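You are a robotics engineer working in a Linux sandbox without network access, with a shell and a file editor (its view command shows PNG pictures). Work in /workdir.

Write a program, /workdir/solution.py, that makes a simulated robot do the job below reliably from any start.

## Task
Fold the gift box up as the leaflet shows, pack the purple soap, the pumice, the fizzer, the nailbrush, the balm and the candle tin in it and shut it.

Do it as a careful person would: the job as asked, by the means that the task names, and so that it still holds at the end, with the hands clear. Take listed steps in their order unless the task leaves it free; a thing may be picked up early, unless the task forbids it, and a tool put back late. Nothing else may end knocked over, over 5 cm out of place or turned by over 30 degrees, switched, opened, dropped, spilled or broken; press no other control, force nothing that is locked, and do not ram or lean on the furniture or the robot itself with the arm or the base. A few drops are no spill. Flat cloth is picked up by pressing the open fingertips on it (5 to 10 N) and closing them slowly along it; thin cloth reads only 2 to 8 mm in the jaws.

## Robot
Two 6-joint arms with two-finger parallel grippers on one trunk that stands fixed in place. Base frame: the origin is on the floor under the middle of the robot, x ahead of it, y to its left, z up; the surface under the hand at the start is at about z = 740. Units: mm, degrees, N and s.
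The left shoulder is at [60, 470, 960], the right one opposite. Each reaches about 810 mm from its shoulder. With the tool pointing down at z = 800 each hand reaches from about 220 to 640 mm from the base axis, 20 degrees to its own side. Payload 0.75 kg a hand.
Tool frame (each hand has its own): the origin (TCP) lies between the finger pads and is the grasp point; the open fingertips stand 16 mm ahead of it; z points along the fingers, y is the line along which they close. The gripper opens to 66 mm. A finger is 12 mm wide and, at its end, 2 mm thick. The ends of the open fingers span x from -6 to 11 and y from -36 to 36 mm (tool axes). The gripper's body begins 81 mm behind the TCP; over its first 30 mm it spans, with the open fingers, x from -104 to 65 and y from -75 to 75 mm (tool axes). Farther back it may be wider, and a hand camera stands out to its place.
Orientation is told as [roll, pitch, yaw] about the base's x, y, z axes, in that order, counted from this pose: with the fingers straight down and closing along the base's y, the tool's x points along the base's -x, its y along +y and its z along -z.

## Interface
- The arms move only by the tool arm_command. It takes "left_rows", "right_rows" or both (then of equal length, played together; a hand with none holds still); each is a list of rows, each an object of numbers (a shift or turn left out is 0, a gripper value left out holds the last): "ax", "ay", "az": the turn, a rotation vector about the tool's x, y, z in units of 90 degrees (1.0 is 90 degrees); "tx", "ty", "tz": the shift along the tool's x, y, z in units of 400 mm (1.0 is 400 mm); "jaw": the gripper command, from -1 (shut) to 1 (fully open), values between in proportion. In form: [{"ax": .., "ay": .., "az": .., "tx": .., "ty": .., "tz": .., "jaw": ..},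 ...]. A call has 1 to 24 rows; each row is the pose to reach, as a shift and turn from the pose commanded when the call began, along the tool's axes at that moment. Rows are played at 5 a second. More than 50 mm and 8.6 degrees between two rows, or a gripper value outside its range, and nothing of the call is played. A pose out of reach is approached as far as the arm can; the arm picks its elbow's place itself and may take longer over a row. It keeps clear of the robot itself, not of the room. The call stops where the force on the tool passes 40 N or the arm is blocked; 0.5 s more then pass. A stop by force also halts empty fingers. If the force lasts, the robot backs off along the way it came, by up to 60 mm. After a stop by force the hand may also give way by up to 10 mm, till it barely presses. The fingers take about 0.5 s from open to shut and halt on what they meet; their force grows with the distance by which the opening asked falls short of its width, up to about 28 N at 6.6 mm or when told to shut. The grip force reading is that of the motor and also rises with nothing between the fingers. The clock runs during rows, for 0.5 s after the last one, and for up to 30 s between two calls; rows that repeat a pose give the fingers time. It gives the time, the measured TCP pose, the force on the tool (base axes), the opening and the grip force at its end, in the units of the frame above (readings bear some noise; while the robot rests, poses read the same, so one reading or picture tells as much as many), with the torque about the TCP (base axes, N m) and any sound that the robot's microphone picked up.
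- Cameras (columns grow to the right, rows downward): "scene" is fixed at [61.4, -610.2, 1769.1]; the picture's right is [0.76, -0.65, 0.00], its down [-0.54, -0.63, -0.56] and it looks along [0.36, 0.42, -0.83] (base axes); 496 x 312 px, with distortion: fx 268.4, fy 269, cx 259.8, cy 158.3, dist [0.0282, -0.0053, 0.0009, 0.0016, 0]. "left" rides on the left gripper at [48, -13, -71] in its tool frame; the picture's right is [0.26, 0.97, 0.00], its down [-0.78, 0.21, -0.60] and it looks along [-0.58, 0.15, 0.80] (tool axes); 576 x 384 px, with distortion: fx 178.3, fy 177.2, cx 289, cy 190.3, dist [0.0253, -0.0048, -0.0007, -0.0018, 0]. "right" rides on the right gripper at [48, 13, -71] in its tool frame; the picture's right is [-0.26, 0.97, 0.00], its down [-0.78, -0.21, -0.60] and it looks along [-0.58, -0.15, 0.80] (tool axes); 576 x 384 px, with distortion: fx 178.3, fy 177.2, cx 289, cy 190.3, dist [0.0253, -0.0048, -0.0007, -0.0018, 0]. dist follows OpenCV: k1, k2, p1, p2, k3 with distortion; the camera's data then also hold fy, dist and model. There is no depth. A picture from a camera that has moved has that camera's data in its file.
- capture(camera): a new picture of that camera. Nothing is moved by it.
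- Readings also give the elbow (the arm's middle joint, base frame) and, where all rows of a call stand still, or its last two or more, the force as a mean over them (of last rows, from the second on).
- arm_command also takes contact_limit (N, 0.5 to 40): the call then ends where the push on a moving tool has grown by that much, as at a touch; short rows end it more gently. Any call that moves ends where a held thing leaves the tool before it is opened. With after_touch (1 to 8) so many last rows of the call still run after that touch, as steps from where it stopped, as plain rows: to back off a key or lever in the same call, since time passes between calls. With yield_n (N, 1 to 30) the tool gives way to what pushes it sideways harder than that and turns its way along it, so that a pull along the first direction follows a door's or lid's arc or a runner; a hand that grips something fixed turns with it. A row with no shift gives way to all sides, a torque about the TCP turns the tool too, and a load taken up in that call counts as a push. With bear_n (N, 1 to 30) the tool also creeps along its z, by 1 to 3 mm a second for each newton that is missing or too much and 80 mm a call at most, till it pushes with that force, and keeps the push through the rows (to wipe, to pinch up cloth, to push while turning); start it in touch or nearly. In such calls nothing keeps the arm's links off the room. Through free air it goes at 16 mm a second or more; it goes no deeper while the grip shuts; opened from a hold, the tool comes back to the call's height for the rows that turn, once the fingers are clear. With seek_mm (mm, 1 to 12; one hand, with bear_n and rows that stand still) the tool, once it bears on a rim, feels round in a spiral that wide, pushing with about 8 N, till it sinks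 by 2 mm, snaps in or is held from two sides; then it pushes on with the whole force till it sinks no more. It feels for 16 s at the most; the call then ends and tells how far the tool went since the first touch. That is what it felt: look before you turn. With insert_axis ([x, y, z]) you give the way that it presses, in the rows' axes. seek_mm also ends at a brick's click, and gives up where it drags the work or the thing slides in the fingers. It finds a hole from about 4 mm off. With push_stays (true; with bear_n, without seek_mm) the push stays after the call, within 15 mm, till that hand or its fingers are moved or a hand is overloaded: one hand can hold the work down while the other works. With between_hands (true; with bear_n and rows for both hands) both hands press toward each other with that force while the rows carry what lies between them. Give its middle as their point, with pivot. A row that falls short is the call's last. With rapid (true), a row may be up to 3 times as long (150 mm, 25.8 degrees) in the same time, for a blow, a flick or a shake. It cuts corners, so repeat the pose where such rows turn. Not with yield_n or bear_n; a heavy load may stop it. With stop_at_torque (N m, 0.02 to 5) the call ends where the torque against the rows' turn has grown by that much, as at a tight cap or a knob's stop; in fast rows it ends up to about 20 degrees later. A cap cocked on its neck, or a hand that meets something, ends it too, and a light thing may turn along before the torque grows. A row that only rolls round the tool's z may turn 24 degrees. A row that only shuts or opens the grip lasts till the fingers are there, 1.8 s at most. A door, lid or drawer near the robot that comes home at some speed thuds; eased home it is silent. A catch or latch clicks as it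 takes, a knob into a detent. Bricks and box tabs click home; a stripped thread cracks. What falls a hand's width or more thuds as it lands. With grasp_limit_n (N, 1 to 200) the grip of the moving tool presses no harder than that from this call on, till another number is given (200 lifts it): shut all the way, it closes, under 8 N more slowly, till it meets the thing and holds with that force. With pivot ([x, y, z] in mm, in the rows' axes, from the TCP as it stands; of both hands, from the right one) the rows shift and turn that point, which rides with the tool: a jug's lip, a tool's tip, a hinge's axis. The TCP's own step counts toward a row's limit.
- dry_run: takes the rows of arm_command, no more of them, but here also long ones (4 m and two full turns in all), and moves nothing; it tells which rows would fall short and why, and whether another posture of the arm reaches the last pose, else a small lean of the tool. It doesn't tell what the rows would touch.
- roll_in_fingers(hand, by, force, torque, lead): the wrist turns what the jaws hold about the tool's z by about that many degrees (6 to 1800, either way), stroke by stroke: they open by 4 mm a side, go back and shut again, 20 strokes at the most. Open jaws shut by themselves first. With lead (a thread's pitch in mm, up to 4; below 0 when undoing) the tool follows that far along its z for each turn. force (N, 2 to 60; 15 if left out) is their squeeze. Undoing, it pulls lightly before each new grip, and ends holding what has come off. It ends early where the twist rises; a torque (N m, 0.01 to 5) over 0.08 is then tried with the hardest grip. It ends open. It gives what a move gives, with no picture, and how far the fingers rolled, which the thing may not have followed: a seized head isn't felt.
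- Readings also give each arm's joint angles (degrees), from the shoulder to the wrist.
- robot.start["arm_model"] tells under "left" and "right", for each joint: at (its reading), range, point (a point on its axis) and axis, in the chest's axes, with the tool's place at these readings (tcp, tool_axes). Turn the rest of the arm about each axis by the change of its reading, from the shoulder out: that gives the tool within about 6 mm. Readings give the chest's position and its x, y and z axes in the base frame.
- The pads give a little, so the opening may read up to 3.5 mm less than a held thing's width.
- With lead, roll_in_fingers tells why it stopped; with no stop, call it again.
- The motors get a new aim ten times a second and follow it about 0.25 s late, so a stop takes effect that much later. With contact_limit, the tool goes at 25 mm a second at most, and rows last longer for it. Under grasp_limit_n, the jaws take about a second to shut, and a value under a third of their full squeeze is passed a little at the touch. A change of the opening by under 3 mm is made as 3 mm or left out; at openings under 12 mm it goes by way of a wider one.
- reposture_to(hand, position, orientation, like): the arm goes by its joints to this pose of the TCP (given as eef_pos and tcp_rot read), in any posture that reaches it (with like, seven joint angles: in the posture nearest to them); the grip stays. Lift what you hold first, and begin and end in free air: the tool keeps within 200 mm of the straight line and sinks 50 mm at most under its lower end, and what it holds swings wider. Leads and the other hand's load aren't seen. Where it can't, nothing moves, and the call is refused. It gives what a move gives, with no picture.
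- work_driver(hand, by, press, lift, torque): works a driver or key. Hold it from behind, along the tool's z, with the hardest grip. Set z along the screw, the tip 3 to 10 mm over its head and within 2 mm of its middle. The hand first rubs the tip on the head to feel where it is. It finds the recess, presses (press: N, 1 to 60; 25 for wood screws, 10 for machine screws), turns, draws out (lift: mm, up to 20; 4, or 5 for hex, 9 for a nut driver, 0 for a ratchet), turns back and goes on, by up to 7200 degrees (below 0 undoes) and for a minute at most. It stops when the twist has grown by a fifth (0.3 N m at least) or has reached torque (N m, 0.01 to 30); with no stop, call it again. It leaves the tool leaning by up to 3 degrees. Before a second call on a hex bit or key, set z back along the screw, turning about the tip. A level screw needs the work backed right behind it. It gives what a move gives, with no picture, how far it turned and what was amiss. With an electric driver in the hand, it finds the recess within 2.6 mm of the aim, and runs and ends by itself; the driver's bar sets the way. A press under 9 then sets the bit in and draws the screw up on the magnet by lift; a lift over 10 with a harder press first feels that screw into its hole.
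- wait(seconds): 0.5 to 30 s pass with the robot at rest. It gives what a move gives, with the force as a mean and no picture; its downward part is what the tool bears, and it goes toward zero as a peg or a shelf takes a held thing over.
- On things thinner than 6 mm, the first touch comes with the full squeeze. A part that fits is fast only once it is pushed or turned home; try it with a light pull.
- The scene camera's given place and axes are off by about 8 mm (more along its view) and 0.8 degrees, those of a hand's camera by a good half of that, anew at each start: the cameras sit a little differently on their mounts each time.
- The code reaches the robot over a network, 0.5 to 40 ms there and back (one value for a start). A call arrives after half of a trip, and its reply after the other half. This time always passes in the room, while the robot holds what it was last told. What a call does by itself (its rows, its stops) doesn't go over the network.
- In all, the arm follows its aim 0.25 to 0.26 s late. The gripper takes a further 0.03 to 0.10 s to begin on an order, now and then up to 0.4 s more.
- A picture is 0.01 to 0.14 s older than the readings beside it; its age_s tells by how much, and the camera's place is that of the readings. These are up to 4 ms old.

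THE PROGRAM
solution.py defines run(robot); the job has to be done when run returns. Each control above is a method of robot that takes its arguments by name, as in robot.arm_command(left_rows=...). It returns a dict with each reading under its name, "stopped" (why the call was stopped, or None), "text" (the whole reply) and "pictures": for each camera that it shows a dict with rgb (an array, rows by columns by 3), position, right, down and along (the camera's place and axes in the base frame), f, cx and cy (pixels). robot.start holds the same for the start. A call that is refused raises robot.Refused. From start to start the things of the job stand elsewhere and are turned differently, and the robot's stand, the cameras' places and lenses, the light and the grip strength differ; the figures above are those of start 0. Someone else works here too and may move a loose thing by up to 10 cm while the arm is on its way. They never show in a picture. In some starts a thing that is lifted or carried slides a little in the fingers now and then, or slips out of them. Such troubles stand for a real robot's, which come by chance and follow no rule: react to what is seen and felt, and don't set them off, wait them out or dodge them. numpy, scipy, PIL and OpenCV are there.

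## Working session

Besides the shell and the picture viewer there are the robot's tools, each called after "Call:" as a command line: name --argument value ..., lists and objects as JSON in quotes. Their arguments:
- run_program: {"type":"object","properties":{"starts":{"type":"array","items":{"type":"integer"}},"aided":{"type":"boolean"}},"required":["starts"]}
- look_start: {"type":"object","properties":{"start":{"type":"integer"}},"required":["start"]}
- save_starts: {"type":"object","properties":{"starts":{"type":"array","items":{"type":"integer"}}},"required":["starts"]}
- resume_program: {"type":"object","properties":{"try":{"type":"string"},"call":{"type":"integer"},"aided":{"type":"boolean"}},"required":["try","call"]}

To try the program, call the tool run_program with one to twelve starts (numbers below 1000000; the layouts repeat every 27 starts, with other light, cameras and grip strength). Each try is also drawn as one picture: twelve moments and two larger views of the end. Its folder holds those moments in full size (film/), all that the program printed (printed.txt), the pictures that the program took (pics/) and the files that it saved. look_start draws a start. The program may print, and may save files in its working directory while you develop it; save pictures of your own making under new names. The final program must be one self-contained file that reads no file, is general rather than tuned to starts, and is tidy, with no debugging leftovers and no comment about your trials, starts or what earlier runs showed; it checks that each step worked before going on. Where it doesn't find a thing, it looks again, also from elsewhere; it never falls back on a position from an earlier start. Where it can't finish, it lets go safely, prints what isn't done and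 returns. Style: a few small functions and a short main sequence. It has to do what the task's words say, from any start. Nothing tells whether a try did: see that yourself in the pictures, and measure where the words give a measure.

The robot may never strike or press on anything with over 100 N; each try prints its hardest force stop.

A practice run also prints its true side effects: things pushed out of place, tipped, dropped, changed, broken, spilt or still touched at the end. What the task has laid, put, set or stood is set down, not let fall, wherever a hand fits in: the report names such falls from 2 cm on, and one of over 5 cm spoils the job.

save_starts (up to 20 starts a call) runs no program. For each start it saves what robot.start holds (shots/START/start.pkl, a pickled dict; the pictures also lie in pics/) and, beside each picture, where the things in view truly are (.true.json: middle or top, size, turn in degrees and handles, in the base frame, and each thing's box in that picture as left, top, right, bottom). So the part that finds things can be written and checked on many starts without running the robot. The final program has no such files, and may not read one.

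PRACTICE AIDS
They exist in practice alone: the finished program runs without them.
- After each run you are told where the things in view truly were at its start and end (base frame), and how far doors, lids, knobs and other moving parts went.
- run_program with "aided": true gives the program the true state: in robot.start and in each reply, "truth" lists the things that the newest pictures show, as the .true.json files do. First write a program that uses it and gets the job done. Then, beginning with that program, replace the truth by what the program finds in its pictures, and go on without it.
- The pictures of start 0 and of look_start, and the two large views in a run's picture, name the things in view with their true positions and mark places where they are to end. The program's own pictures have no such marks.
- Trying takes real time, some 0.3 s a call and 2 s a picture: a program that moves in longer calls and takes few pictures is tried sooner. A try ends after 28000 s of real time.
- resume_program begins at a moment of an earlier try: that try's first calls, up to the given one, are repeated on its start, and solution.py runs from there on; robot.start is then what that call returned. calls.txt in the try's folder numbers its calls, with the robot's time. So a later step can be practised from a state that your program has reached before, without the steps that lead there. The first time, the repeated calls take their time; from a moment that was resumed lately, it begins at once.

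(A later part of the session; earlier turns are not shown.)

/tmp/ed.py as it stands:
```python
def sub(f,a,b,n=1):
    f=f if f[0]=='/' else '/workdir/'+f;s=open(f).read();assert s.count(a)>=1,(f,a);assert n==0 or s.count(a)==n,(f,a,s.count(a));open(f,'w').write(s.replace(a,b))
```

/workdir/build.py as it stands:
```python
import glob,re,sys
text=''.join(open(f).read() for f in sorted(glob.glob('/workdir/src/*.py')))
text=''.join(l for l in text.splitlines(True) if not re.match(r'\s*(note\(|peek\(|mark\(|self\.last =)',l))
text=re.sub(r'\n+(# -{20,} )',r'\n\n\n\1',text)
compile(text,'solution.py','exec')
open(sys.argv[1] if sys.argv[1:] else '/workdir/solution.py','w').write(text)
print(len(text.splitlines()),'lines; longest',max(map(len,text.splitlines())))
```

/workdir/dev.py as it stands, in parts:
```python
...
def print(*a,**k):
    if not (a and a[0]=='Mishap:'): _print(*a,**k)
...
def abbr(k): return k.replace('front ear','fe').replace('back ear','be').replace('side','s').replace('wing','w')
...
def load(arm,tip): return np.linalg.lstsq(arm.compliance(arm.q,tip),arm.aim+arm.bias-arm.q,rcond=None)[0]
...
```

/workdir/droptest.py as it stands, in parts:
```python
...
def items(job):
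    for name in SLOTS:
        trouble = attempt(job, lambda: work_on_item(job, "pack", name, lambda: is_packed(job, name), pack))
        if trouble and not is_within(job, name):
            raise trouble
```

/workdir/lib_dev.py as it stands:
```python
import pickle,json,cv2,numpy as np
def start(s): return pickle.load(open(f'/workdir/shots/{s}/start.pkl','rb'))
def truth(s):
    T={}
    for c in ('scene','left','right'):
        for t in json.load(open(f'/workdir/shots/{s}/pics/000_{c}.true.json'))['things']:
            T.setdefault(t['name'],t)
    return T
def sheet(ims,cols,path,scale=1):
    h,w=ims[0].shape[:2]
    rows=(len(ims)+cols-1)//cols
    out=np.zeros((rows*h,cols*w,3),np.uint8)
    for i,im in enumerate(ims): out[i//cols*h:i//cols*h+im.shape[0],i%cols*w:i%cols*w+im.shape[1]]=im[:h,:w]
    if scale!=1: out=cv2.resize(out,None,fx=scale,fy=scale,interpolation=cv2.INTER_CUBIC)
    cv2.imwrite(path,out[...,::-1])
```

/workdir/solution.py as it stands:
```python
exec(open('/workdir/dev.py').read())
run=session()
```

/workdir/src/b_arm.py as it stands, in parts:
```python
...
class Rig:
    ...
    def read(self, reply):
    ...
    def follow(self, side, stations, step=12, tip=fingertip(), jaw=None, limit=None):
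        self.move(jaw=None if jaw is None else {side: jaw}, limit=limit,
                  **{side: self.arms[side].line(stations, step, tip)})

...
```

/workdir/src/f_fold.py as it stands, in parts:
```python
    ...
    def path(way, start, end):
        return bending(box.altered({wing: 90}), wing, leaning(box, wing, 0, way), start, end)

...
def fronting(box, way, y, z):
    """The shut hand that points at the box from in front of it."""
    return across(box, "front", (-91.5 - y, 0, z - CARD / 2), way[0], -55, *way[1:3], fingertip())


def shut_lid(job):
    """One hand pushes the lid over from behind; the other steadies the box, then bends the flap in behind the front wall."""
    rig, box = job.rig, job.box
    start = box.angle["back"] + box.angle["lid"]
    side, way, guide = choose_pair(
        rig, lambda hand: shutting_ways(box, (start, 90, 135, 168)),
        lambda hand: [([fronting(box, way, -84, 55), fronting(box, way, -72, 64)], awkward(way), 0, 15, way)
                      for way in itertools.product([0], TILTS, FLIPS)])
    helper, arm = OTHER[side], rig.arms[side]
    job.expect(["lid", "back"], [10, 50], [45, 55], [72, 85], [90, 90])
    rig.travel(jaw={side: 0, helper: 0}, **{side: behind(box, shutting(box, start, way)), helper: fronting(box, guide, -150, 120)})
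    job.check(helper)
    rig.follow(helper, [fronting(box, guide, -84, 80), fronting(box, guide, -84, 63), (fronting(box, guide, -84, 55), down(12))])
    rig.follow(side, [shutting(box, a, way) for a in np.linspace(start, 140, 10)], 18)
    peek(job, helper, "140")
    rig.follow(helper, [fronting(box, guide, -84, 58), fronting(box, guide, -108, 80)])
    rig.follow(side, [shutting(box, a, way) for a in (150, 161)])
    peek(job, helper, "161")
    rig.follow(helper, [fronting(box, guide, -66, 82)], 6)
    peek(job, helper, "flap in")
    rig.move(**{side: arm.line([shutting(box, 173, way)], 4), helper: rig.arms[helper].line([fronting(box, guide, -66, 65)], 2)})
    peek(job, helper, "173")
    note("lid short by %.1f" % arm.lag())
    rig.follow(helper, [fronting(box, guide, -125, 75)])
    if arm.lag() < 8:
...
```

```bash
cd /workdir; cat vw.py; python3 vw.py 100.440:144,145,146,147,148,149
```

```text
"""vw.py run picture-numbers [cols scale]"""
import sys,glob,os
from lib_dev import *
def files_of(run): return [None]+sorted((f for f in glob.glob('/workdir/runs/'+run+'/pics/*.png') if not os.path.basename(f).startswith('000_')),key=lambda f:int(os.path.basename(f).split('_')[0]))
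if __name__=='__main__':
  ims=[]
  for part in sys.argv[1].split('+'):
    run,ix=part.split(':');F=files_of(run if '_' in run else run.replace('.','_start'))
    for i in eval('['+ix+']'):
      im=cv2.rotate(cv2.imread(F[i])[...,::-1],cv2.ROTATE_180)
      im=(255*(im/255.)**.8).astype(np.uint8);cv2.putText(im,'%s #%d %s'%(run,i,os.path.basename(F[i])[:-4]),(5,378),0,.6,(255,255,0),1);ims.append(im)
  sheet(ims,int(sys.argv[2]) if len(sys.argv)>2 else 3,'v/a.png',float(sys.argv[3]) if len(sys.argv)>3 else 0.75)
```

View /workdir/v/a.png

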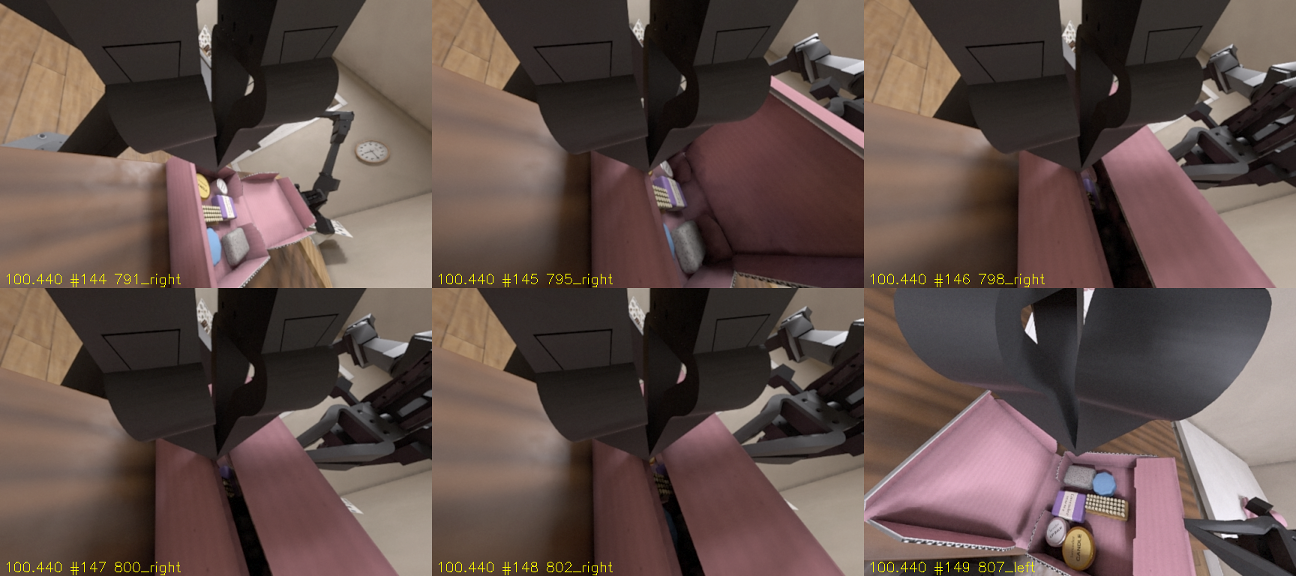

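```bash
cd /workdir; python3 - <<'E'
import pickle,numpy as np
S=pickle.load(open('runs/100_start440/states.pkl','rb'))
print(type(S),len(S))
k=list(S.keys())[-5:] if isinstance(S,dict) else None
print(k)
x=S[k[0]] if k else S[-5]
print(type(x), x.keys() if isinstance(x,dict) else [type(a) for a in x])
L=pickle.load(open('runs/100_start440/log.pkl','rb'))
print(type(L),len(L)); print(str(L[-20])[:600])
E
sed -n '1,140p' dev.py
```

```text
<class 'dict'> 2
['marks', 'table']
<class 'dict'> dict_keys([51, 69, 87, 105, 126, 144, 168, 181, 197, 213, 226, 238, 247, 263, 284, 303, 321, 338, 355, 376, 432, 475, 502, 522, 564, 588, 612, 638, 661, 688, 715])
<class 'dict'> 3
"""dev harness: loads src/*.py into one namespace, logs belief against truth"""
import glob,pickle,sys,time,copy,traceback,os
import numpy as np
np.set_printoptions(precision=1,suppress=True,linewidth=250)
SPY=None
def short(a):
    if isinstance(a,np.ndarray) and a.shape==(4,4): return '(%.0f,%.0f,%.0f)'%(a[0,3],a[1,3],heading(a[:3,0]))
    if isinstance(a,(float,np.floating)): return '%.2f'%a if abs(a)<1 else '%.0f'%a
    if isinstance(a,(tuple,list)): return '('+','.join(map(short,a))+')'
    return str(a)
_print=print
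def print(*a,**k):
    if not (a and a[0]=='Mishap:'): _print(*a,**k)
def note(*a):
    if SPY: SPY.say(' '.join(map(short,a)))
for f in sorted(glob.glob(os.environ.get('SRC','/workdir/src')+'/*.py')): exec(compile(open(f).read(),f,'exec'))
TRUE={'front wall':'front','wall top':'rim','inner wall':'inner','back wall':'back','lid':'lid','lid flap':'flap'}
for a,m in (('left','-'),('right','+')):
    TRUE.update({a+' side':'side'+m,a+' lid wing':'wing'+m,a+' back ear':'back ear'+m,a+' front ear':'front ear'+m})
def abbr(k): return k.replace('front ear','fe').replace('back ear','be').replace('side','s').replace('wing','w')
def dump(job):
    r=job.rig
    return pickle.dumps(dict(arms={k:a.__dict__ for k,a in r.arms.items()},rig=dict(ceiling=r.ceiling,clicks=r.clicks),box=job.box.__dict__,belief=dict(x=job.belief.x,cover=job.belief.cover,rivals=[tuple(r) for r in job.belief.rivals]),job={k:{n:tuple(i) for n,i in v.items()} if k=='shapes' else v for k,v in job.__dict__.items() if k not in('rig','box','belief')}))
def restore(job,b,table=None):
    d=pickle.loads(b)
    for k,a in d['arms'].items(): job.rig.arms[k].__dict__.update(a)
    job.rig.__dict__.update(d['rig']);job.box.__dict__.update(d['box']);job.belief.__dict__.update(d['belief']);job.__dict__.update(d['job'])
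    job.belief.rivals=[Rival(*r) for r in d['belief'].get('rivals',[(job.belief.x,job.belief.cover)])]
    job.shapes={k:Item(*v) for k,v in job.__dict__.get('shapes',ITEMS).items()}
    if table: job.rig.table=Table.__new__(Table);job.rig.table.__dict__.update(table)
class Spy:
    def __init__(s,robot):
        s._r=robot;s.start=robot.start;s.Refused=getattr(robot,'Refused',Exception);s.n=0;s.marks={};s.fits=[];s.things={};s.ang={};s.fresh=set();s.trace=[];s.clock=0;s.job=None;s.npic=0;s.f=open('log.txt','w');s.last='';s.take(robot.start)
    def say(s,t): s.f.write('%4d %4.0f %s\n'%(s.n,s.clock,t));s.f.flush()
    def take(s,r):
        if 'clock' in r: s.clock=r['clock']
        if r.get('truth'):
            s.fresh=set()
            for t in r['truth']:
                n=t['name'].replace('gift box ','');s.things[n]=t;s.fresh.add(TRUE.get(n,n))
                if n in TRUE: s.ang[TRUE[n]]=t["now"]
        for l in r.get('text','').split('\n'):
            if 'heard' in l: s.say('! '+l[:150])
    def __getattr__(s,name):
        def call(**kw):
            r=getattr(s._r,name)(**kw);s.n+=1;s.take(r)
            if 'clock' in r and s.job: s.trace.append((s.n,name,{k:np.r_[a.aim,a.bias,a.offset,a.flex] for k,a in s.job.rig.arms.items()},{k:v for k,v in r.items() if k not in('pictures','truth','text')}))
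            if name=='capture':
                s.npic+=1;c=kw['camera'];r['pictures'][c]['index']=s.npic;p=r['pictures'][c]
                s.shots[s.npic]=dict(cam=c,call=s.n,shot={k:v for k,v in p.items() if k!='rgb'},ang=dict(s.ang),fresh=set(s.fresh),things=dict(s.things),state=dump(s.job))
            return r
        return call
    def place(s):
        b=s.things.get('gift box');return on_table(*b['centre'][:2],b['yaw']) if b else np.eye(4)
    def truth(s):
        b=s.things.get('gift box',{})
        return '%s%s%s '%('' if 'gift box' in s.fresh else '?',short(s.place()),' tilt%s'%b['tilt'] if b.get('tilt') else '')+' '.join('%s=%.0f'%(abbr(k),v) for k,v in s.ang.items() if abs(v)>1.5 and k in s.fresh)
    def save(s):
        t=s.job.rig.table
        pickle.dump(dict(marks=s.marks,table=t and t.__dict__),open('states.pkl','wb'));pickle.dump(dict(shots=s.shots,fits=s.fits,trace=s.trace),open('log.pkl','wb'))
def mark(job,what):
    s=SPY;s.marks[s.n]=(what,dump(job),dict(s.ang),dict(s.things));s.last=what
    s.say('== %s | box %s %s'%(what,short(job.box.place),' '.join('%s=%.0f'%(abbr(k),v) for k,v in job.box.angle.items() if abs(v)>1.5)))
def load(arm,tip): return np.linalg.lstsq(arm.compliance(arm.q,tip),arm.aim+arm.bias-arm.q,rcond=None)[0]
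def peek(job,side,tag):
    s=SPY;s.capture(camera=side);a=job.rig.arms[side];F=s.place();tip=fingertip()
    s.say('peek %s #%d %s | %s p%s e%s L%s w%.1f'%(tag,s.npic,s.truth(),side,tf(inv(F)@a.now(),tip).round(0),F[:3,:3].T@(tf(a.now(),tip)-tf(a.goal(),tip)),F[:3,:3].T@load(a,tip),a.width))
_fit=Belief.fit
def fit(B,picture,fingers=False):
    s=SPY
    if not s: return _fit(B,picture,fingers)
    before=dump(s.job);ok=_fit(B,picture,fingers);i=picture.shot.get('index',0);who=sys._getframe(1).f_code.co_name
    s.fits.append(dict(index=i,state=before,fingers=fingers,ok=ok,who=who,after=dump(s.job)))
    e=s.shots[i];b=e['things'].get('gift box');sd=np.sqrt(np.diag(B.cover));o='fit %s #%d %s %s%s %s'%(who,i,picture.arm.side[0],'ok' if ok else 'BAD',' BAFFLED'*int(B.baffled),max(B.last)[1:])
    if not fingers and b:
        T=on_table(*b['centre'][:2],b['yaw']);o+=' err%s%s%s'%(short(on_table(*(B.box.place-T)[:2,3],B.box.yaw()-b['yaw'])),'' if 'gift box' in e['fresh'] else '?',' tilt%s'%b['tilt'] if b.get('tilt') else '')
        for k in NAMES[1:]:
            d=B.box.angle[k]-e['ang'].get(k,0)
            if k in s.job.creases or (abs(d)>4 and k in e['fresh']): o+=' %s=%.0f~%.1f/%.0f%s'%(abbr(k),B.box.angle[k],sd[B.ANGLES+NAMES.index(k)-1],e['ang'].get(k,0),'' if k in e['fresh'] else '?')
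    if len(B.rivals)>1 and s.job.creases: o+=' R'+' '.join('%.0f:%.0f'%(r.x[B.ANGLES+NAMES.index(s.job.creases[0])-1],r.tally-B.rivals[0].tally) for r in B.rivals[1:])
    s.say(o);return ok
Belief.fit=fit
_spot=Job.spot
def spot(job,name,pictures,*least):
    global note
    keep=note;seen=[];note=lambda *a:seen.append(a) if a[0]=='spot' else keep(*a)
    try: ok=_spot(job,name,pictures,*least)
    finally: note=keep
    s=SPY;t=s.things.get(name);b=max([a for a in seen if not ok or a[3] is job.items[name]],key=lambda a:a[2])
    s.say('spot %s %s %.2f %s #%d true %s%s%s'%(name,'ok' if ok else 'BAD',b[2],short(b[3]),s.npic,t and short(on_table(*t['centre'][:2],t['yaw'])),'' if name in s.fresh else '?',t and ' z%.0f tilt%s'%(t['centre'][2],t.get('tilt'))))
    return ok
Job.spot=spot
def session(steps=None,resume=None):
    def run(robot):
        global SPY
        s=SPY=Spy(robot);s.shots={}
        if resume: s.start=dict(s.start,pictures=pickle.load(open('/workdir/shots/0/start.pkl','rb'))['pictures'])
        job=s.job=Job(s);t0=time.process_time()
        if resume and resume[0]:
            d=pickle.load(open('/workdir/runs/%s/states.pkl'%resume[0],'rb'));s.n=resume[1];what,b,ang,things=d['marks'][max(k for k in d['marks'] if k<=s.n)];restore(job,b,d['table']);s.ang={**ang,**s.ang};s.things={**things,**s.things}
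            if s.n not in d['marks']:
                for n,_,A,_ in pickle.load(open('/workdir/runs/%s/log.pkl'%resume[0],'rb'))['trace']:
                    for k,a in job.rig.arms.items():
                        if n<=s.n: a.aim,a.bias,a.offset,a.flex=A[k].reshape(4,6);a.told=a.command();a.jaw=s.start[k+'_width']
            clicks=job.rig.clicks;job.rig.read(s.start);job.rig.clicks=clicks
        try:
            for step in steps or STEPS: step(job)
            print('DONE',end=' ')
        except Exception as e:
            s.say(traceback.format_exc()[-900:]);print('FAILED at',s.last,':',repr(e)[:100],end=' ')
        try: steps or job.rig.free();steps or job.rig.travel()
        except Exception as e: s.say(repr(e))
        print('t=%.0f cpu=%.0f'%(s.clock,time.process_time()-t0));s.save()
    return runTraceback (most recent call last):
  File "<stdin>", line 9, in <module>
KeyError: -20
```

View /workdir/runs/100_start440/film/11_1289s.png

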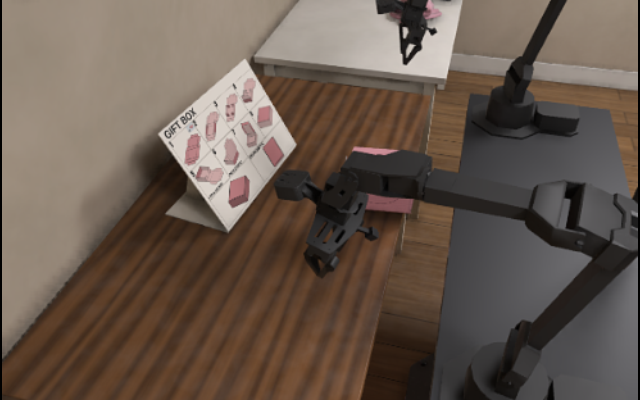

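```bash
cd /workdir; cat > /tmp/tr.py <<'E'
import pickle,sys,numpy as np,os
os.chdir('/workdir')
exec(open('dev.py').read())
def show(run,a,b):
    L=pickle.load(open('runs/%s/log.pkl'%run,'rb'))
    for i,e in L['shots'].items():
        if a<=e['call']<=b:
            bx=e['things']['gift box'];print('  shot',i,e['call'],{k:bx[k] for k in bx if k in('centre','yaw','tilt')},{abbr(k):round(v) for k,v in e['ang'].items() if k in e['fresh']})
    for n,name,A,r in L['trace']:
        if a<=n<=b and name!='capture':
            print(n,name,r.get('stopped'),*['%s %s F%s'%(s[0],np.array(r[s+'_eef_pos']).round(0),np.array(r[s+'_ft_force']).round(0)) for s in('left','right')])
show(sys.argv[1],int(sys.argv[2]),int(sys.argv[3]))
E
python3 /tmp/tr.py 100_start440 733 750; python3 /tmp/tr.py 100_start442 728 746; sed -n '/^def across/,/^def /p;/^def rim_pressing/,/^def /p' src/f_fold.py; cat src/c_box.py
```

```text
  shot 144 733 {'centre': [408.0, 3.0, 741.0], 'yaw': -11.0, 'tilt': 0} {'fe-': 90, 'front': 89, 'rim': 87, 'inner': 92, 'lid': -1, 'w+': 87, 'flap': 80, 'fe+': 90}
  shot 145 737 {'centre': [408.0, 3.0, 741.0], 'yaw': -11.0, 'tilt': 0} {'fe-': 90, 'front': 91, 'rim': 89, 'inner': 92, 'lid': 46, 'w+': 87, 'flap': 80, 'fe+': 90}
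  shot 146 740 {'centre': [403.0, -26.0, 753.0], 'yaw': -11.0, 'tilt': 7} {'fe-': 90, 'front': 89, 'rim': 88, 'inner': 92, 'lid': 70, 'w+': 88, 'flap': 80, 'fe+': 90}
  shot 147 742 {'centre': [424.0, -1.0, 751.0], 'yaw': -13.0, 'tilt': 6} {'fe-': 90, 'front': 90, 'rim': 88, 'inner': 92, 'lid': 72, 'w+': 88, 'flap': 81, 'fe+': 90}
  shot 148 744 {'centre': [428.0, -1.0, 741.0], 'yaw': -13.0, 'tilt': 0} {'fe-': 91, 'front': 91, 'rim': 88, 'inner': 92, 'lid': 71, 'w+': 88, 'flap': 84, 'fe+': 91}
  shot 149 749 {'centre': [380.0, -146.0, 816.0], 'yaw': -12.0, 'tilt': 54} {'fe-': 88, 's-': 89, 'front': 68, 'rim': 56, 'inner': 61, 'flap': 75, 'fe+': 88, 's+': 89}
  shot 150 750 {'centre': [380.0, -146.0, 816.0], 'yaw': -12.0, 'tilt': 54} {'fe-': 88, 's-': 89, 'front': 68, 'rim': 56, 'inner': 61, 'flap': 75, 'fe+': 88, 's+': 89}
734 arm_command None l [463. 335. 827.] F[-3. -1.  2.] r [ 407. -102.  816.] F[-6. -6. 19.]
735 arm_command None l [418.  66. 927.] F[-5.  6.  0.] r [ 408. -102.  816.] F[-6. -6. 19.]
736 arm_command None l [408.   6. 891.] F[-4.  5.  2.] r [ 408. -102.  816.] F[-6. -4. 18.]
738 arm_command None l [407.   4. 891.] F[-3.  4.  1.] r [ 402. -124.  838.] F[ 5.  4. -7.]
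739 arm_command None l [403. -21. 851.] F[-6.  7.  1.] r [ 402. -124.  838.] F[ 5.  4. -8.]
741 arm_command None l [420.  -7. 850.] F[-1.  8.  3.] r [ 418. -100.  834.] F[ -7. -13.  -2.]
743 arm_command None l [423. -16. 841.] F[-5. 15. 18.] r [ 422. -105.  817.] F[-10. -19.   4.]
745 arm_command None l [392. -45. 844.] F[-2. -3. 15.] r [ 395. -140.  826.] F[  9.  10. -17.]
746 arm_command None l [407.   4. 890.] F[ 7. -7. -2.] r [ 397. -142.  833.] F[ 5.  3. -7.]
747 arm_command None l [407.   4. 890.] F[ 6. -7. -2.] r [ 389. -187.  879.] F[ 5.  3. -5.]
748 arm_command None l [409.   4. 967.] F[ 2. -2. -3.] r [ 383. -185.  960.] F[ 1.  1. -6.]
  shot 140 728 {'centre': [415.0, 0.0, 741.0], 'yaw': -10.0, 'tilt': 0} {'lid': -1, 'flap': 81, 'w-': 89, 'fe-': 90, 'inner': 93, 'rim': 86, 'front': 89, 'fe+': 90}
  shot 141 732 {'centre': [415.0, 0.0, 741.0], 'yaw': -10.0, 'tilt': 0} {'lid': 47, 'flap': 81, 'w+': 87, 'fe-': 90, 'inner': 93, 'rim': 86, 'front': 91, 'fe+': 90}
  shot 142 735 {'centre': [415.0, 0.0, 741.0], 'yaw': -10.0, 'tilt': 0} {'lid': 68, 'flap': 81, 'w-': 89, 'fe-': 90, 'inner': 93, 'rim': 86, 'front': 89, 'fe+': 90}
  shot 143 737 {'centre': [415.0, 0.0, 741.0], 'yaw': -10.0, 'tilt': 0} {'lid': 68, 'flap': 115, 'w-': 89, 'fe-': 90, 'inner': 93, 'rim': 86, 'front': 89, 'fe+': 90}
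  shot 144 739 {'centre': [416.0, 1.0, 741.0], 'yaw': -10.0, 'tilt': 0} {'lid': 83, 'flap': 122, 'w-': 89, 'fe-': 90, 'inner': 93, 'rim': 86, 'front': 89, 'fe+': 90}
  shot 145 744 {'centre': [415.0, 1.0, 741.0], 'yaw': -10.0, 'tilt': 0} {'lid': 94, 'w-': 89, 'w+': 88, 'fe-': 90, 'inner': 93, 'rim': 86, 'front': 90, 'fe+': 90}
729 arm_command None l [476. 335. 840.] F[-2. -1.  2.] r [400. -98. 809.] F[-6. -6. 20.]
730 arm_command None l [434.  66. 939.] F[-3.  3.  1.] r [401. -98. 809.] F[-6. -7. 18.]
731 arm_command None l [422.   2. 901.] F[-6.  6.  0.] r [401. -98. 809.] F[-5. -6. 18.]
733 arm_command None l [422.   2. 901.] F[-6.  6.  1.] r [ 396. -121.  834.] F[ 4.  3. -5.]
734 arm_command None l [417. -23. 859.] F[-5.  7.  2.] r [ 396. -121.  835.] F[ 4.  3. -5.]
736 arm_command None l [417. -23. 859.] F[-5.  6.  2.] r [405. -83. 836.] F[-4. -4.  2.]
738 arm_command None l [416. -28. 835.] F[-3.  5.  2.] r [405. -83. 818.] F[-4. -6.  2.]
740 arm_command None l [416. -28. 835.] F[-3.  4.  2.] r [ 393. -139.  829.] F[ 4.  3. -5.]
741 arm_command None l [415. -30. 823.] F[-4.  6.  3.] r [ 393. -139.  829.] F[ 4.  3. -5.]
742 arm_command None l [413. -28. 807.] F[-4.  6.  9.] r [ 393. -139.  829.] F[ 3.  2. -5.]
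743 wait None l [413. -28. 807.] F[-3.  4.  9.] r [ 392. -139.  829.] F[ 4.  2. -4.]
745 arm_command None l [419.   2. 899.] F[ 7. -7. -1.] r [ 392. -139.  830.] F[ 3.  2. -4.]
746 arm_command None l [419.   2. 899.] F[ 7. -6. -1.] r [ 385. -182.  871.] F[ 4.  2. -4.]
def across(box, name, point, along, lean, tilt, flip, tip, skew=0):
    """The pose of a hand set across a crease, with a fingertip at a point of the crease's frame."""
    crease = box.crease(name)
    return tool_at(tf(crease, np.add(point, [0, along, 0])), straddling(heading(-crease[:3, 0]) + skew, lean, tilt, flip), tip)


def pinching(box, name, radius, along, tilt, flip, lead=0):
def rim_pressing(box, way, shift=0):
    """The shut hand that stands on the rim near one end, leaning off that end, with its tips' edges across the rim."""
    end, tilt, swing, flip = way
    return tool_at(box.point(64 * end, -85 + shift, 56), rz(box.yaw() + swing) @ ry(tilt * end) @ DOWN @ rz(90 * flip))


def rim_ways(job, side):

# ---------------------------------------------------------------- the box

# Box frame: x across the blank, y toward the lid, z up; the origin is under the middle of the floor.
# A panel has a parent, the middle of its crease, the heading away from that crease, and its outline when flat.
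CARD = 3.0


def both_halves(half):
    return half + [(-x, y) for x, y in half[::-1]]


PANELS = {
    "floor": (None, (0, 0), 0, both_halves([(86.5, -91.5), (86.5, 91.5)])),
    "front": ("floor", (0, -91.5), -90, both_halves([(89, -142.5), (86.5, -91.5)])),
    "rim": ("front", (0, -142.5), -90, both_halves([(84.6, -149.4), (84.6, -142.5)])),
    "inner": ("rim", (0, -149.4), -90, both_halves(
        [(31, -199.3), (32, -202.3), (65, -202.3), (66, -199.3), (83, -199.3), (84.6, -149.4)])),
    "back": ("floor", (0, 91.5), 90, both_halves([(86.5, 91.5), (88, 142.5)])),
    "lid": ("back", (0, 142.5), 90, both_halves([(82, 142.5), (82, 315.6)])),
    "flap": ("lid", (0, 315.6), 90, both_halves([(77, 315.6), (66, 358)])),
}
for mark, s in (("+", 1), ("-", -1)):
    WING = [(82, 148.5), (100, 155.5), (110, 167), (118, 180), (124.5, 195), (124.5, 293), (82, 310)]
    EAR = [(90, 88.3), (135.7, 88.3), (135.7, 128), (127, 146.3), (90, 146.3)]
    PANELS["side" + mark] = ("floor", (86.5 * s, 0), 90 - 90 * s,
                             [(x * s, y) for x, y in [(86.5, -88.3), (137.7, -88.3), (137.7, 88.3), (86.5, 88.3)]])
    PANELS["wing" + mark] = ("lid", (82 * s, 245), 90 - 90 * s, [(x * s, y) for x, y in WING])
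    PANELS["back ear" + mark] = ("side" + mark, (113 * s, 88.3), 90, [(x * s, y) for x, y in EAR])
    PANELS["front ear" + mark] = ("side" + mark, (113 * s, -88.3), -90, [(x * s, -y) for x, y in EAR])


def flat_crease(name):
    """A frame on the crease of the flat blank, with x away from the crease."""
    return pose(rz(PANELS[name][2]), (*PANELS[name][1], CARD / 2))


def reach_of(name):
    """How far the middle of a panel's edge is from its crease."""
    return tf(inv(flat_crease(name)), [(x, y, 0) for x, y in PANELS[name][3]])[:, 0].max() - 3 * (name == "inner")


class Box:
    """Where the box lies and how far each crease is bent."""

    def __init__(self, place):
        self.place = place
        self.angle = dict.fromkeys(PANELS, 0.0)

    def altered(self, angles=(), place=None):
        other = Box(self.place if place is None else place)
        other.angle = {**self.angle, **dict(angles)}
        return other

    def panel(self, name):
        """Carries a point of the flat blank to where it is now."""
        if name == "floor":
            return self.place
        return self.crease(name) @ pose(ry(-self.angle[name])) @ inv(flat_crease(name))

    def crease(self, name):
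        return self.panel(PANELS[name][0]) @ flat_crease(name)

    def corners(self):
        return [tf(self.panel(name), [(x, y, CARD / 2) for x, y in PANELS[name][3]]) for name in PANELS]

    def point(self, x, y, z):
        return tf(self.place, (x, y, z))

    def yaw(self):
        return heading(self.place[:3, 0])
```

```bash
cd /workdir; sed -n '/^def let_go/,/^def /p;/^def bearing_down/,/^def /p' src/f_fold.py; sed -n '/def free/,/    def [a-eg-z]/p' src/b_arm.py; sed -n '1,131p' src/e_look.py; grep -n "TILTS =" src/*.py; python3 vw.py 100.440:145,146,150,151,152+100.442:141 3 0.9
```

```text
def let_go(job, holder):
    job.rig.follow(holder, [job.rig.arms[holder].goal()])
    job.rig.rise()


def fold_ear(job, name):
def bearing_down(T):
    return [raised(T, 12), raised(T, 5), (T, down(6)), (T, down(22)), (T, down(22))]


def lift_front(job, side, way):
    def free(self):
        """After a mishap: put down what is carried, open up, and back each low hand out, the way it points or otherwise."""
        for side, arm in sorted(self.arms.items(), key=lambda item: -item[1].width):
            if arm.goal()[2, 3] > TABLE + self.ceiling + 30 and not len(arm.load):
                continue
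            for way in (lambda T: T @ pose(p=(0, 0, -60)), lambda T: raised(T, 60), lambda T: pose(p=(-20, -50 * SIGN[side], 30)) @ T):
                try:
                    if len(arm.load):
                        self.put_down(side)
                    else:
                        self.follow(side, [raised(arm.goal(), 3)] * 4, jaw=[OPEN if arm.width > 1 else 0])
                    self.follow(side, [way(arm.goal())], 15)
                    break
                except Trouble:
                    note("free", side, sys.exc_info()[1])
                    continue
            else:
                self.jump(side, arm.joints_for(raised(arm.goal(), 60)))

    def is_clear(self, paths):

# ---------------------------------------------------------------- looking

# A view: the spot looked at (its y toward the hand's own side), the hand's tilt, swing and roll, and its distance.
WIDE_VIEWS = [((400, 250), 0, 0, 55, 230), ((260, 400), 0, 0, 0, 230), ((450, 420), 0, 0, -5, 230),
              ((620, 300), 25, 0, 10, 245), ((350, 520), 0, 0, 120, 230), ((620, 200), 25, 0, 165, 230)]
LOW_VIEWS = [((300, 130), 0, 0, -35, 150), ((400, 70), 25, -20, 60, 230), ((420, 170), 25, 50, 10, 170), ((400, 170), 10, 0, 130, 170)]


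def viewing(side, spot, tilt, swing, roll, distance):
    s = -SIGN[side]
    point = np.array([spot[0], spot[1] * s, TABLE])
    R = rz(heading(point - shoulder(side)) + swing * s) @ ry(-tilt) @ DOWN @ rz(roll * s)
    return pose(R, point - distance * R[:, 2])


class Job:
    """The robot, and all that it knows of the box and the things."""

    def __init__(self, robot):
        self.rig, self.box = Rig(robot), Box(on_table(0, 0, 0))
        self.belief = Belief(self.rig, self.box)
        self.items, self.halves, self.laid = {}, {}, set()
        self.creases, self.guesses, self.wary = [], [{}], True

    def pictures(self, views):
        """Take both hands from view to view, for as long as pictures are wanted."""
        for view in views:
            self.rig.travel(jaw=dict.fromkeys(SIGN, OPEN), **{side: viewing(side, *view) for side in SIGN})
            self.rig.wait(0.5)
            for side in SIGN:
                yield Picture(self.rig, side)

    def look_about(self, views):
        """Pictures from where the hands have worked, then from these views and, if the box is low, from above it."""
        low = LOW_VIEWS if self.rig.ceiling < 130 else []
        yield from [Picture(self.rig, side) for side, arm in self.rig.arms.items() if abs(arm.aim[:3] - PARKED).max() > 1]
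        yield from self.pictures(low[:1] + views + low[1:])

    def look_over(self, points):
        """Pictures of spots on the table from clear above them, by each hand that gets there, in two postures."""
        rig = self.rig
        for point, side in itertools.product(points, SIGN):
            views = [([view], cost, OPEN, 0, view) for R, cost in natural_turns(side, point)
                     for view in [tool_at(point + rig.ceiling * R[:, 2] / R[2, 2], R)]]
            for *_, view in ranked(rig, side, views)[:8:7]:
                rig.travel(jaw={side: OPEN}, **{side: view})
                rig.wait(0.5)
                yield Picture(rig, side)

    def survey(self):
        """Learn how the cameras sit from the hands' own fingers; then find the box, the leaflet and the things."""
        for picture in self.pictures(WIDE_VIEWS[2:0:-1]):
            self.belief.fit(picture, fingers=True)
        pictures = list(self.pictures(WIDE_VIEWS[1:] + WIDE_VIEWS[:1] + LOW_VIEWS))
        self.locate_box(pictures[::-1], [])
        card = tf(self.box.place, solid(-75, 75, -180, 340, CARD, CARD))
        for arm in self.rig.arms.values():
            plans = [picture.plan(picture.rgb, card) for picture in pictures if picture.arm is arm]
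            arm.card_hue = np.median(np.concatenate([hue_of(rgb[clear > 0.9]) for rgb, clear in plans]), 0)
        self.rig.table = Table(pictures, self.box)
        for name in ITEMS:
            self.spot(name, pictures)

    def locate_box(self, pictures, places):
        """Look for the box round these places, and then wherever the pink card lies."""
        before = self.box.place
        for place in places + [find_box(pictures, self.box)]:
            self.box.place = place
            self.belief.loosen(25, {}, self.guesses)
            if sum(self.belief.fit(picture) for picture in pictures) > 1:
                return
        self.box.place = before
        raise Trouble("the box is not to be seen")

    def expect(self, creases, *outcomes):
        """Note which creases the next moves work on, and how they may come out besides as they are."""
        self.creases, self.guesses = creases, [{}] + [dict(zip(creases, angles)) for angles in outcomes]

    def know(self, angles):
        """Note creases whose angles are known from what the fingers felt."""
        self.box.angle.update(angles)
        self.expect([])

    def check(self, side):
        """Look once more from close by; a box that is not where it was calls for a new plan."""
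        self.belief.loosen(4, dict.fromkeys(self.creases[:1], 2))
        self.belief.fit(Picture(self.rig, side))
        if self.belief.baffled and self.wary:
            self.wary = False
            raise Trouble("the box does not lie as it did")

    def review(self):
        """Look at the box after work on it until all is sure: from where the hands are, then from elsewhere."""
        self.rig.rise()
        bent = {name: 2 for name in NAMES if abs(self.box.angle[name]) > 5}
        self.belief.loosen(14, {**bent, **dict.fromkeys(self.creases, 9)}, self.guesses)
        pictures, seen = [], False
        for picture in self.look_about(WIDE_VIEWS[:2]):
            pictures.append(picture)
            seen |= self.belief.fit(picture)
            if seen and self.belief.is_sure(self.creases[:1]):
                break
        if not seen:
            self.guesses.append({"back": 0, "lid": 0})
            self.locate_box(pictures[::-1], [self.box.place])
        self.rig.ceiling = max(110, max(corners[:, 2].max() for corners in self.box.corners()) - TABLE + 40)
        self.expect([])

    def spot(self, name, pictures, least=0.55):
        """Note where a thing shows best, looking no further once it shows clearly; tells how well it shows, if at all."""
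        others, best = [place[:2, 3] for other, place in self.items.items() if other != name], least
        for picture in pictures:
            for item in [ITEMS[name], *TUMBLED.get(name, [])]:
                score, place = find_item(picture, item, self.rig.table)
                note("spot", name, score, place)
                if score > best and all(np.linalg.norm(place[:2, 3] - other) > 20 for other in others):
                    best, self.items[name] = score, place
            if best > 0.76:
                break
        return best * (best > least)

    def seek(self, name):
        """Look for a thing from afar; then from close by, where something like it showed and round the box."""
        self.items.pop(name, None)
        self.rig.rise()
        if self.spot(name, self.look_about(WIDE_VIEWS[1:] + WIDE_VIEWS[:1]), 0.25) > 0.55:
            return
        hint = [self.items.pop(name)[:3, 3]] if name in self.items else []
        if not self.spot(name, self.look_over(hint + list(self.box.place[:3, 3] + disc(280)[::6])), 0.45):
            raise Trouble("the %s is not to be seen" % name)
```

View /workdir/v/a.png

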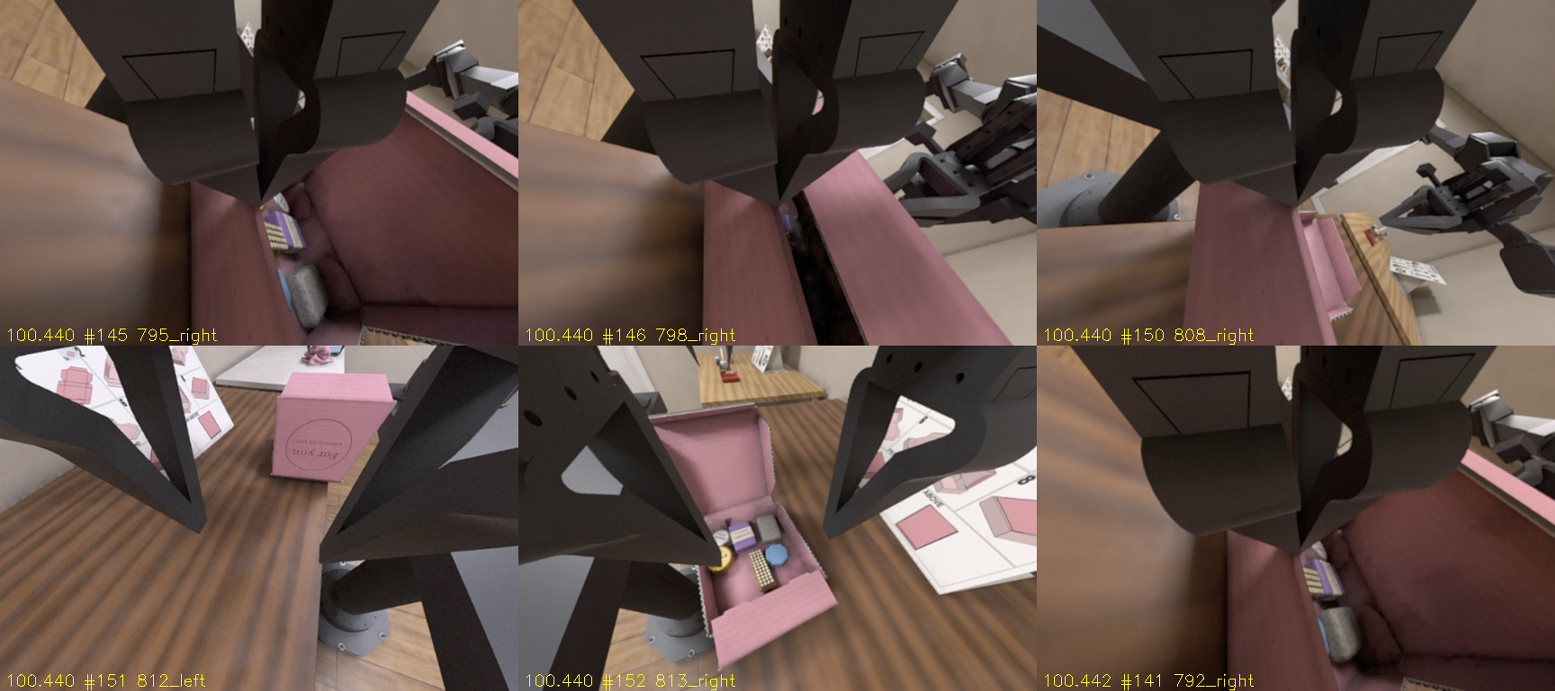

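```bash
cd /workdir; sed -n '/    def move/,/    def jump/p;/    def follow/,/    def [a-eg-z]/p' src/b_arm.py | head -90; grep -n "TILTS" src/*.py | head -2
```

```text
    def move(self, jaw=None, limit=None, **paths):
        """Play the rows of one arm or of both together; a list of jaw widths is spread over the rows."""
        orders = {side: self.arms[side].commands(rows) for side, rows in paths.items()}
        first, count = 0, max(map(len, orders.values()), default=0)
        loaded = [arm for arm in self.arms.values() if len(arm.load)]
        while first < count:
            call = {"grasp_limit_n": limit} if limit else {}
            for side, poses in orders.items():
                arm, rows = self.arms[side], []
                widths = np.atleast_1d((jaw or {}).get(side, arm.jaw))
                for k in range(first, min(first + 24, count)):
                    T = poses[min(k, len(poses) - 1)]
                    step = untwist(inv(arm.told) @ T) / np.repeat([400, 90], 3)
                    arm.jaw = float(np.interp(k + 1, np.linspace(0, count, len(widths)), widths))
                    rows.append(dict(zip(("tx", "ty", "tz", "ax", "ay", "az"), step.tolist()), jaw=arm.jaw / 33 - 1))
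                arm.told, call[side + "_rows"] = T, rows
            stop = self.order(self.robot.arm_command, **call) or ("a move fell short" if "short" in self.reply["text"] else "")
            slip = re.search(r"row (\d+).*held thing left", stop)
            if stop and not (slip and all(len(arm.load) for arm in loaded)):
                for arm in self.arms.values():
                    arm.rebase()
                raise (NoRoom if "fell short" in stop else Trouble)(stop)
            first += int(slip[1]) if slip else 24
            for side, arm in self.arms.items() if slip else ():
                note("slip", side)
                arm.told, arm.adrift, count = arm.resting(), True, max(count, first + 1)
                orders.setdefault(side, [arm.command()])

    def follow(self, side, stations, step=12, tip=fingertip(), jaw=None, limit=None):
    def follow(self, side, stations, step=12, tip=fingertip(), jaw=None, limit=None):
        self.move(jaw=None if jaw is None else {side: jaw}, limit=limit,
        self.move(jaw=None if jaw is None else {side: jaw}, limit=limit,
                  **{side: self.arms[side].line(stations, step, tip)})
                  **{side: self.arms[side].line(stations, step, tip)})


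    def land(self, side, T, tip, press, jaw=None):
    def land(self, side, T, tip, press, jaw=None):
        """Come down on the card and press; gives how much higher than thought it lies."""
        self.follow(side, [raised(T, 10), T, (T, down(10))], 12, tip, jaw, limit=200)
        level = np.clip(tf(self.arms[side].now(), tip)[2] - tf(T, tip)[2], -6, 6)
        self.follow(side, [(raised(T, level), down(press)) if press else raised(T, level + 1)], 12, tip)
        return level

    def put_down(self, side):
        """Lower what the hand carries till it rests on something, and let go of it."""
        arm = self.arms[side]
        height, T, arm.load = tf(arm.goal(), arm.load)[:, 2].min() - TABLE, arm.goal(), arm.load[:0]
        for left in np.r_[np.arange(height - 12, 6, -9), 3, -4]:
            self.follow(side, [raised(T, left - height)], 6)
            if arm.lag() > 4:
                break
        note("set", side, left, "short %.1f w %.1f" % (arm.lag(), arm.width))
        rest = raised(arm.goal(), max(0, arm.lag() - 1))
        self.follow(side, [rest] * 4, jaw=[min(OPEN, arm.width + 9)])
        self.follow(side, [raised(rest, 25)], 8)

    def wait(self, seconds):
        self.read(self.robot.wait(seconds=seconds))

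    def lift(self, side, T, least=0):
        """How far a hand that is low must go up to have its fingertips over the box, as far as it can."""
        lack = TABLE + self.ceiling - tf(T, fingertip())[2]
        return max((h for h in np.linspace(0, max(lack, least), 6) if lack > 5 and self.arms[side].reaches(raised(T, h))), default=0)

    def rise(self):
        """Lift the hands that are low straight up, side by side."""
        most = max(self.lift(side, arm.goal()) for side, arm in self.arms.items())
        self.move(**{side: arm.line([raised(arm.goal(), min(10, h)), raised(arm.goal(), h)], 35)
                     for side, arm in self.arms.items() for h in [self.lift(side, arm.goal(), most)] if h})

    def free(self):
        """After a mishap: put down what is carried, open up, and back each low hand out, the way it points or otherwise."""
        for side, arm in sorted(self.arms.items(), key=lambda item: -item[1].width):
            if arm.goal()[2, 3] > TABLE + self.ceiling + 30 and not len(arm.load):
                continue
            for way in (lambda T: T @ pose(p=(0, 0, -60)), lambda T: raised(T, 60), lambda T: pose(p=(-20, -50 * SIGN[side], 30)) @ T):
                try:
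                    if len(arm.load):
                        self.put_down(side)
                    else:
                        self.follow(side, [raised(arm.goal(), 3)] * 4, jaw=[OPEN if arm.width > 1 else 0])
                    self.follow(side, [way(arm.goal())], 15)
                    break
                except Trouble:
                    note("free", side, sys.exc_info()[1])
                    continue
            else:
                self.jump(side, arm.joints_for(raised(arm.goal(), 60)))

src/f_fold.py:4:TILTS, FLIPS = (-24, -12, 0, 12, 24), (1, -1)
src/f_fold.py:57:        for name in names for way in itertools.product(alongs(name), TILTS, FLIPS)])
```

```bash
cd /workdir; python3 - <<'E'
import sys; sys.path.insert(0,'/tmp')
from ed import sub
sub('src/f_fold.py','''    rig.follow(helper, [fronting(box, guide, -84, 58), fronting(box, guide, -108, 80)])
''','''    leave_rim(job, helper, guide)
''')
sub('src/f_fold.py','''def shut_lid(job):
''','''def leave_rim(job, side, way):
    """Take the steadying hand off the rim; its fingers part for a moment, lest the card's edge hang in them."""
    eased, off, clear = (fronting(job.box, way, y, z) for y, z in ((-84, 58), (-85, 64), (-108, 80)))
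    job.rig.follow(side, [eased, off])
    job.rig.follow(side, [off] * 4, jaw=[13])
    job.rig.follow(side, [clear])
    job.rig.follow(side, [clear] * 4, jaw=[0])


def shut_lid(job):
''')
E
git diff --stat 2>/dev/null | tail -1; grep -n "leave_rim" src/f_fold.py; python3 build.py; wc -l solution.py; timeout 200 python3 fake.py 0 2>&1 | tail -5; python3 -m pyflakes solution.py 2>&1 | head; grep -n "note(\|peek(\|mark(" solution.py | head
```

```text
493:def leave_rim(job, side, way):
517:    leave_rim(job, helper, guide)
1984 lines; longest 147
1984 solution.py
0 DONE t=1113 cpu=23
   carries: ['fold in the back ear+', 'roll the front wall', 'er wing- left (0,0,1) level -0.0 lean 48 w 53.5 drift -8.1 trim 0.0'] parked 3
    541 1097 WARN GAP shut the lid ['order:225', 'shut_lid:522'] (17,)
python3.13: No module named pyflakes
```

```bash
cd /workdir; python3 - <<'E'
import ast,re,collections
src=open('solution.py').read();t=ast.parse(src)
names=[n.name for n in ast.walk(t) if isinstance(n,(ast.FunctionDef,ast.ClassDef))]+[x.id for n in t.body if isinstance(n,ast.Assign) for tg in n.targets for x in ast.walk(tg) if isinstance(x,ast.Name)]
for n in names:
    if len(re.findall(r'\b'+n+r'\b',src))<2: print('unused',n)
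for f in ast.walk(t):
    if isinstance(f,ast.FunctionDef):
        st=collections.Counter(x.id for x in ast.walk(f) if isinstance(x,ast.Name) and isinstance(x.ctx,ast.Store));ld={x.id for x in ast.walk(f) if isinstance(x,ast.Name) and isinstance(x.ctx,ast.Load)}
        for v in st:
            if v not in ld and v!='_': print('unused local',f.name,v)
        for a in f.args.args:
            if a.arg not in ld and a.arg!='self': print('unused arg',f.name,a.arg)
print([l for l in src.split('\n') if l.startswith(('import','from'))])
E
head -20 solution.py; cp -r src old/src_101; cp solution.py old/solution_101.py
```

```text
unused run
unused arg linearise weight
unused arg options hand
unused arg options side
['import itertools', 'import re', 'from collections import namedtuple', 'import cv2', 'import numpy as np', 'from scipy.spatial import ConvexHull, cKDTree', 'from scipy.spatial.transform import Rotation']
"""Fold up a mailer box, pack six things in it and shut it.

The hand cameras keep a model of the box and of the arms' errors up to date. Every step is planned on that model,
with whichever hand has the most room, and is repeated until the pictures show it done.
"""
import itertools
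import re
from collections import namedtuple

import cv2
import numpy as np
from scipy.spatial import ConvexHull, cKDTree
from scipy.spatial.transform import Rotation


# ---------------------------------------------------------------- geometry

TABLE = 740.0
DOWN = np.diag([-1.0, 1.0, -1.0])
ZERO = np.zeros(3)
```

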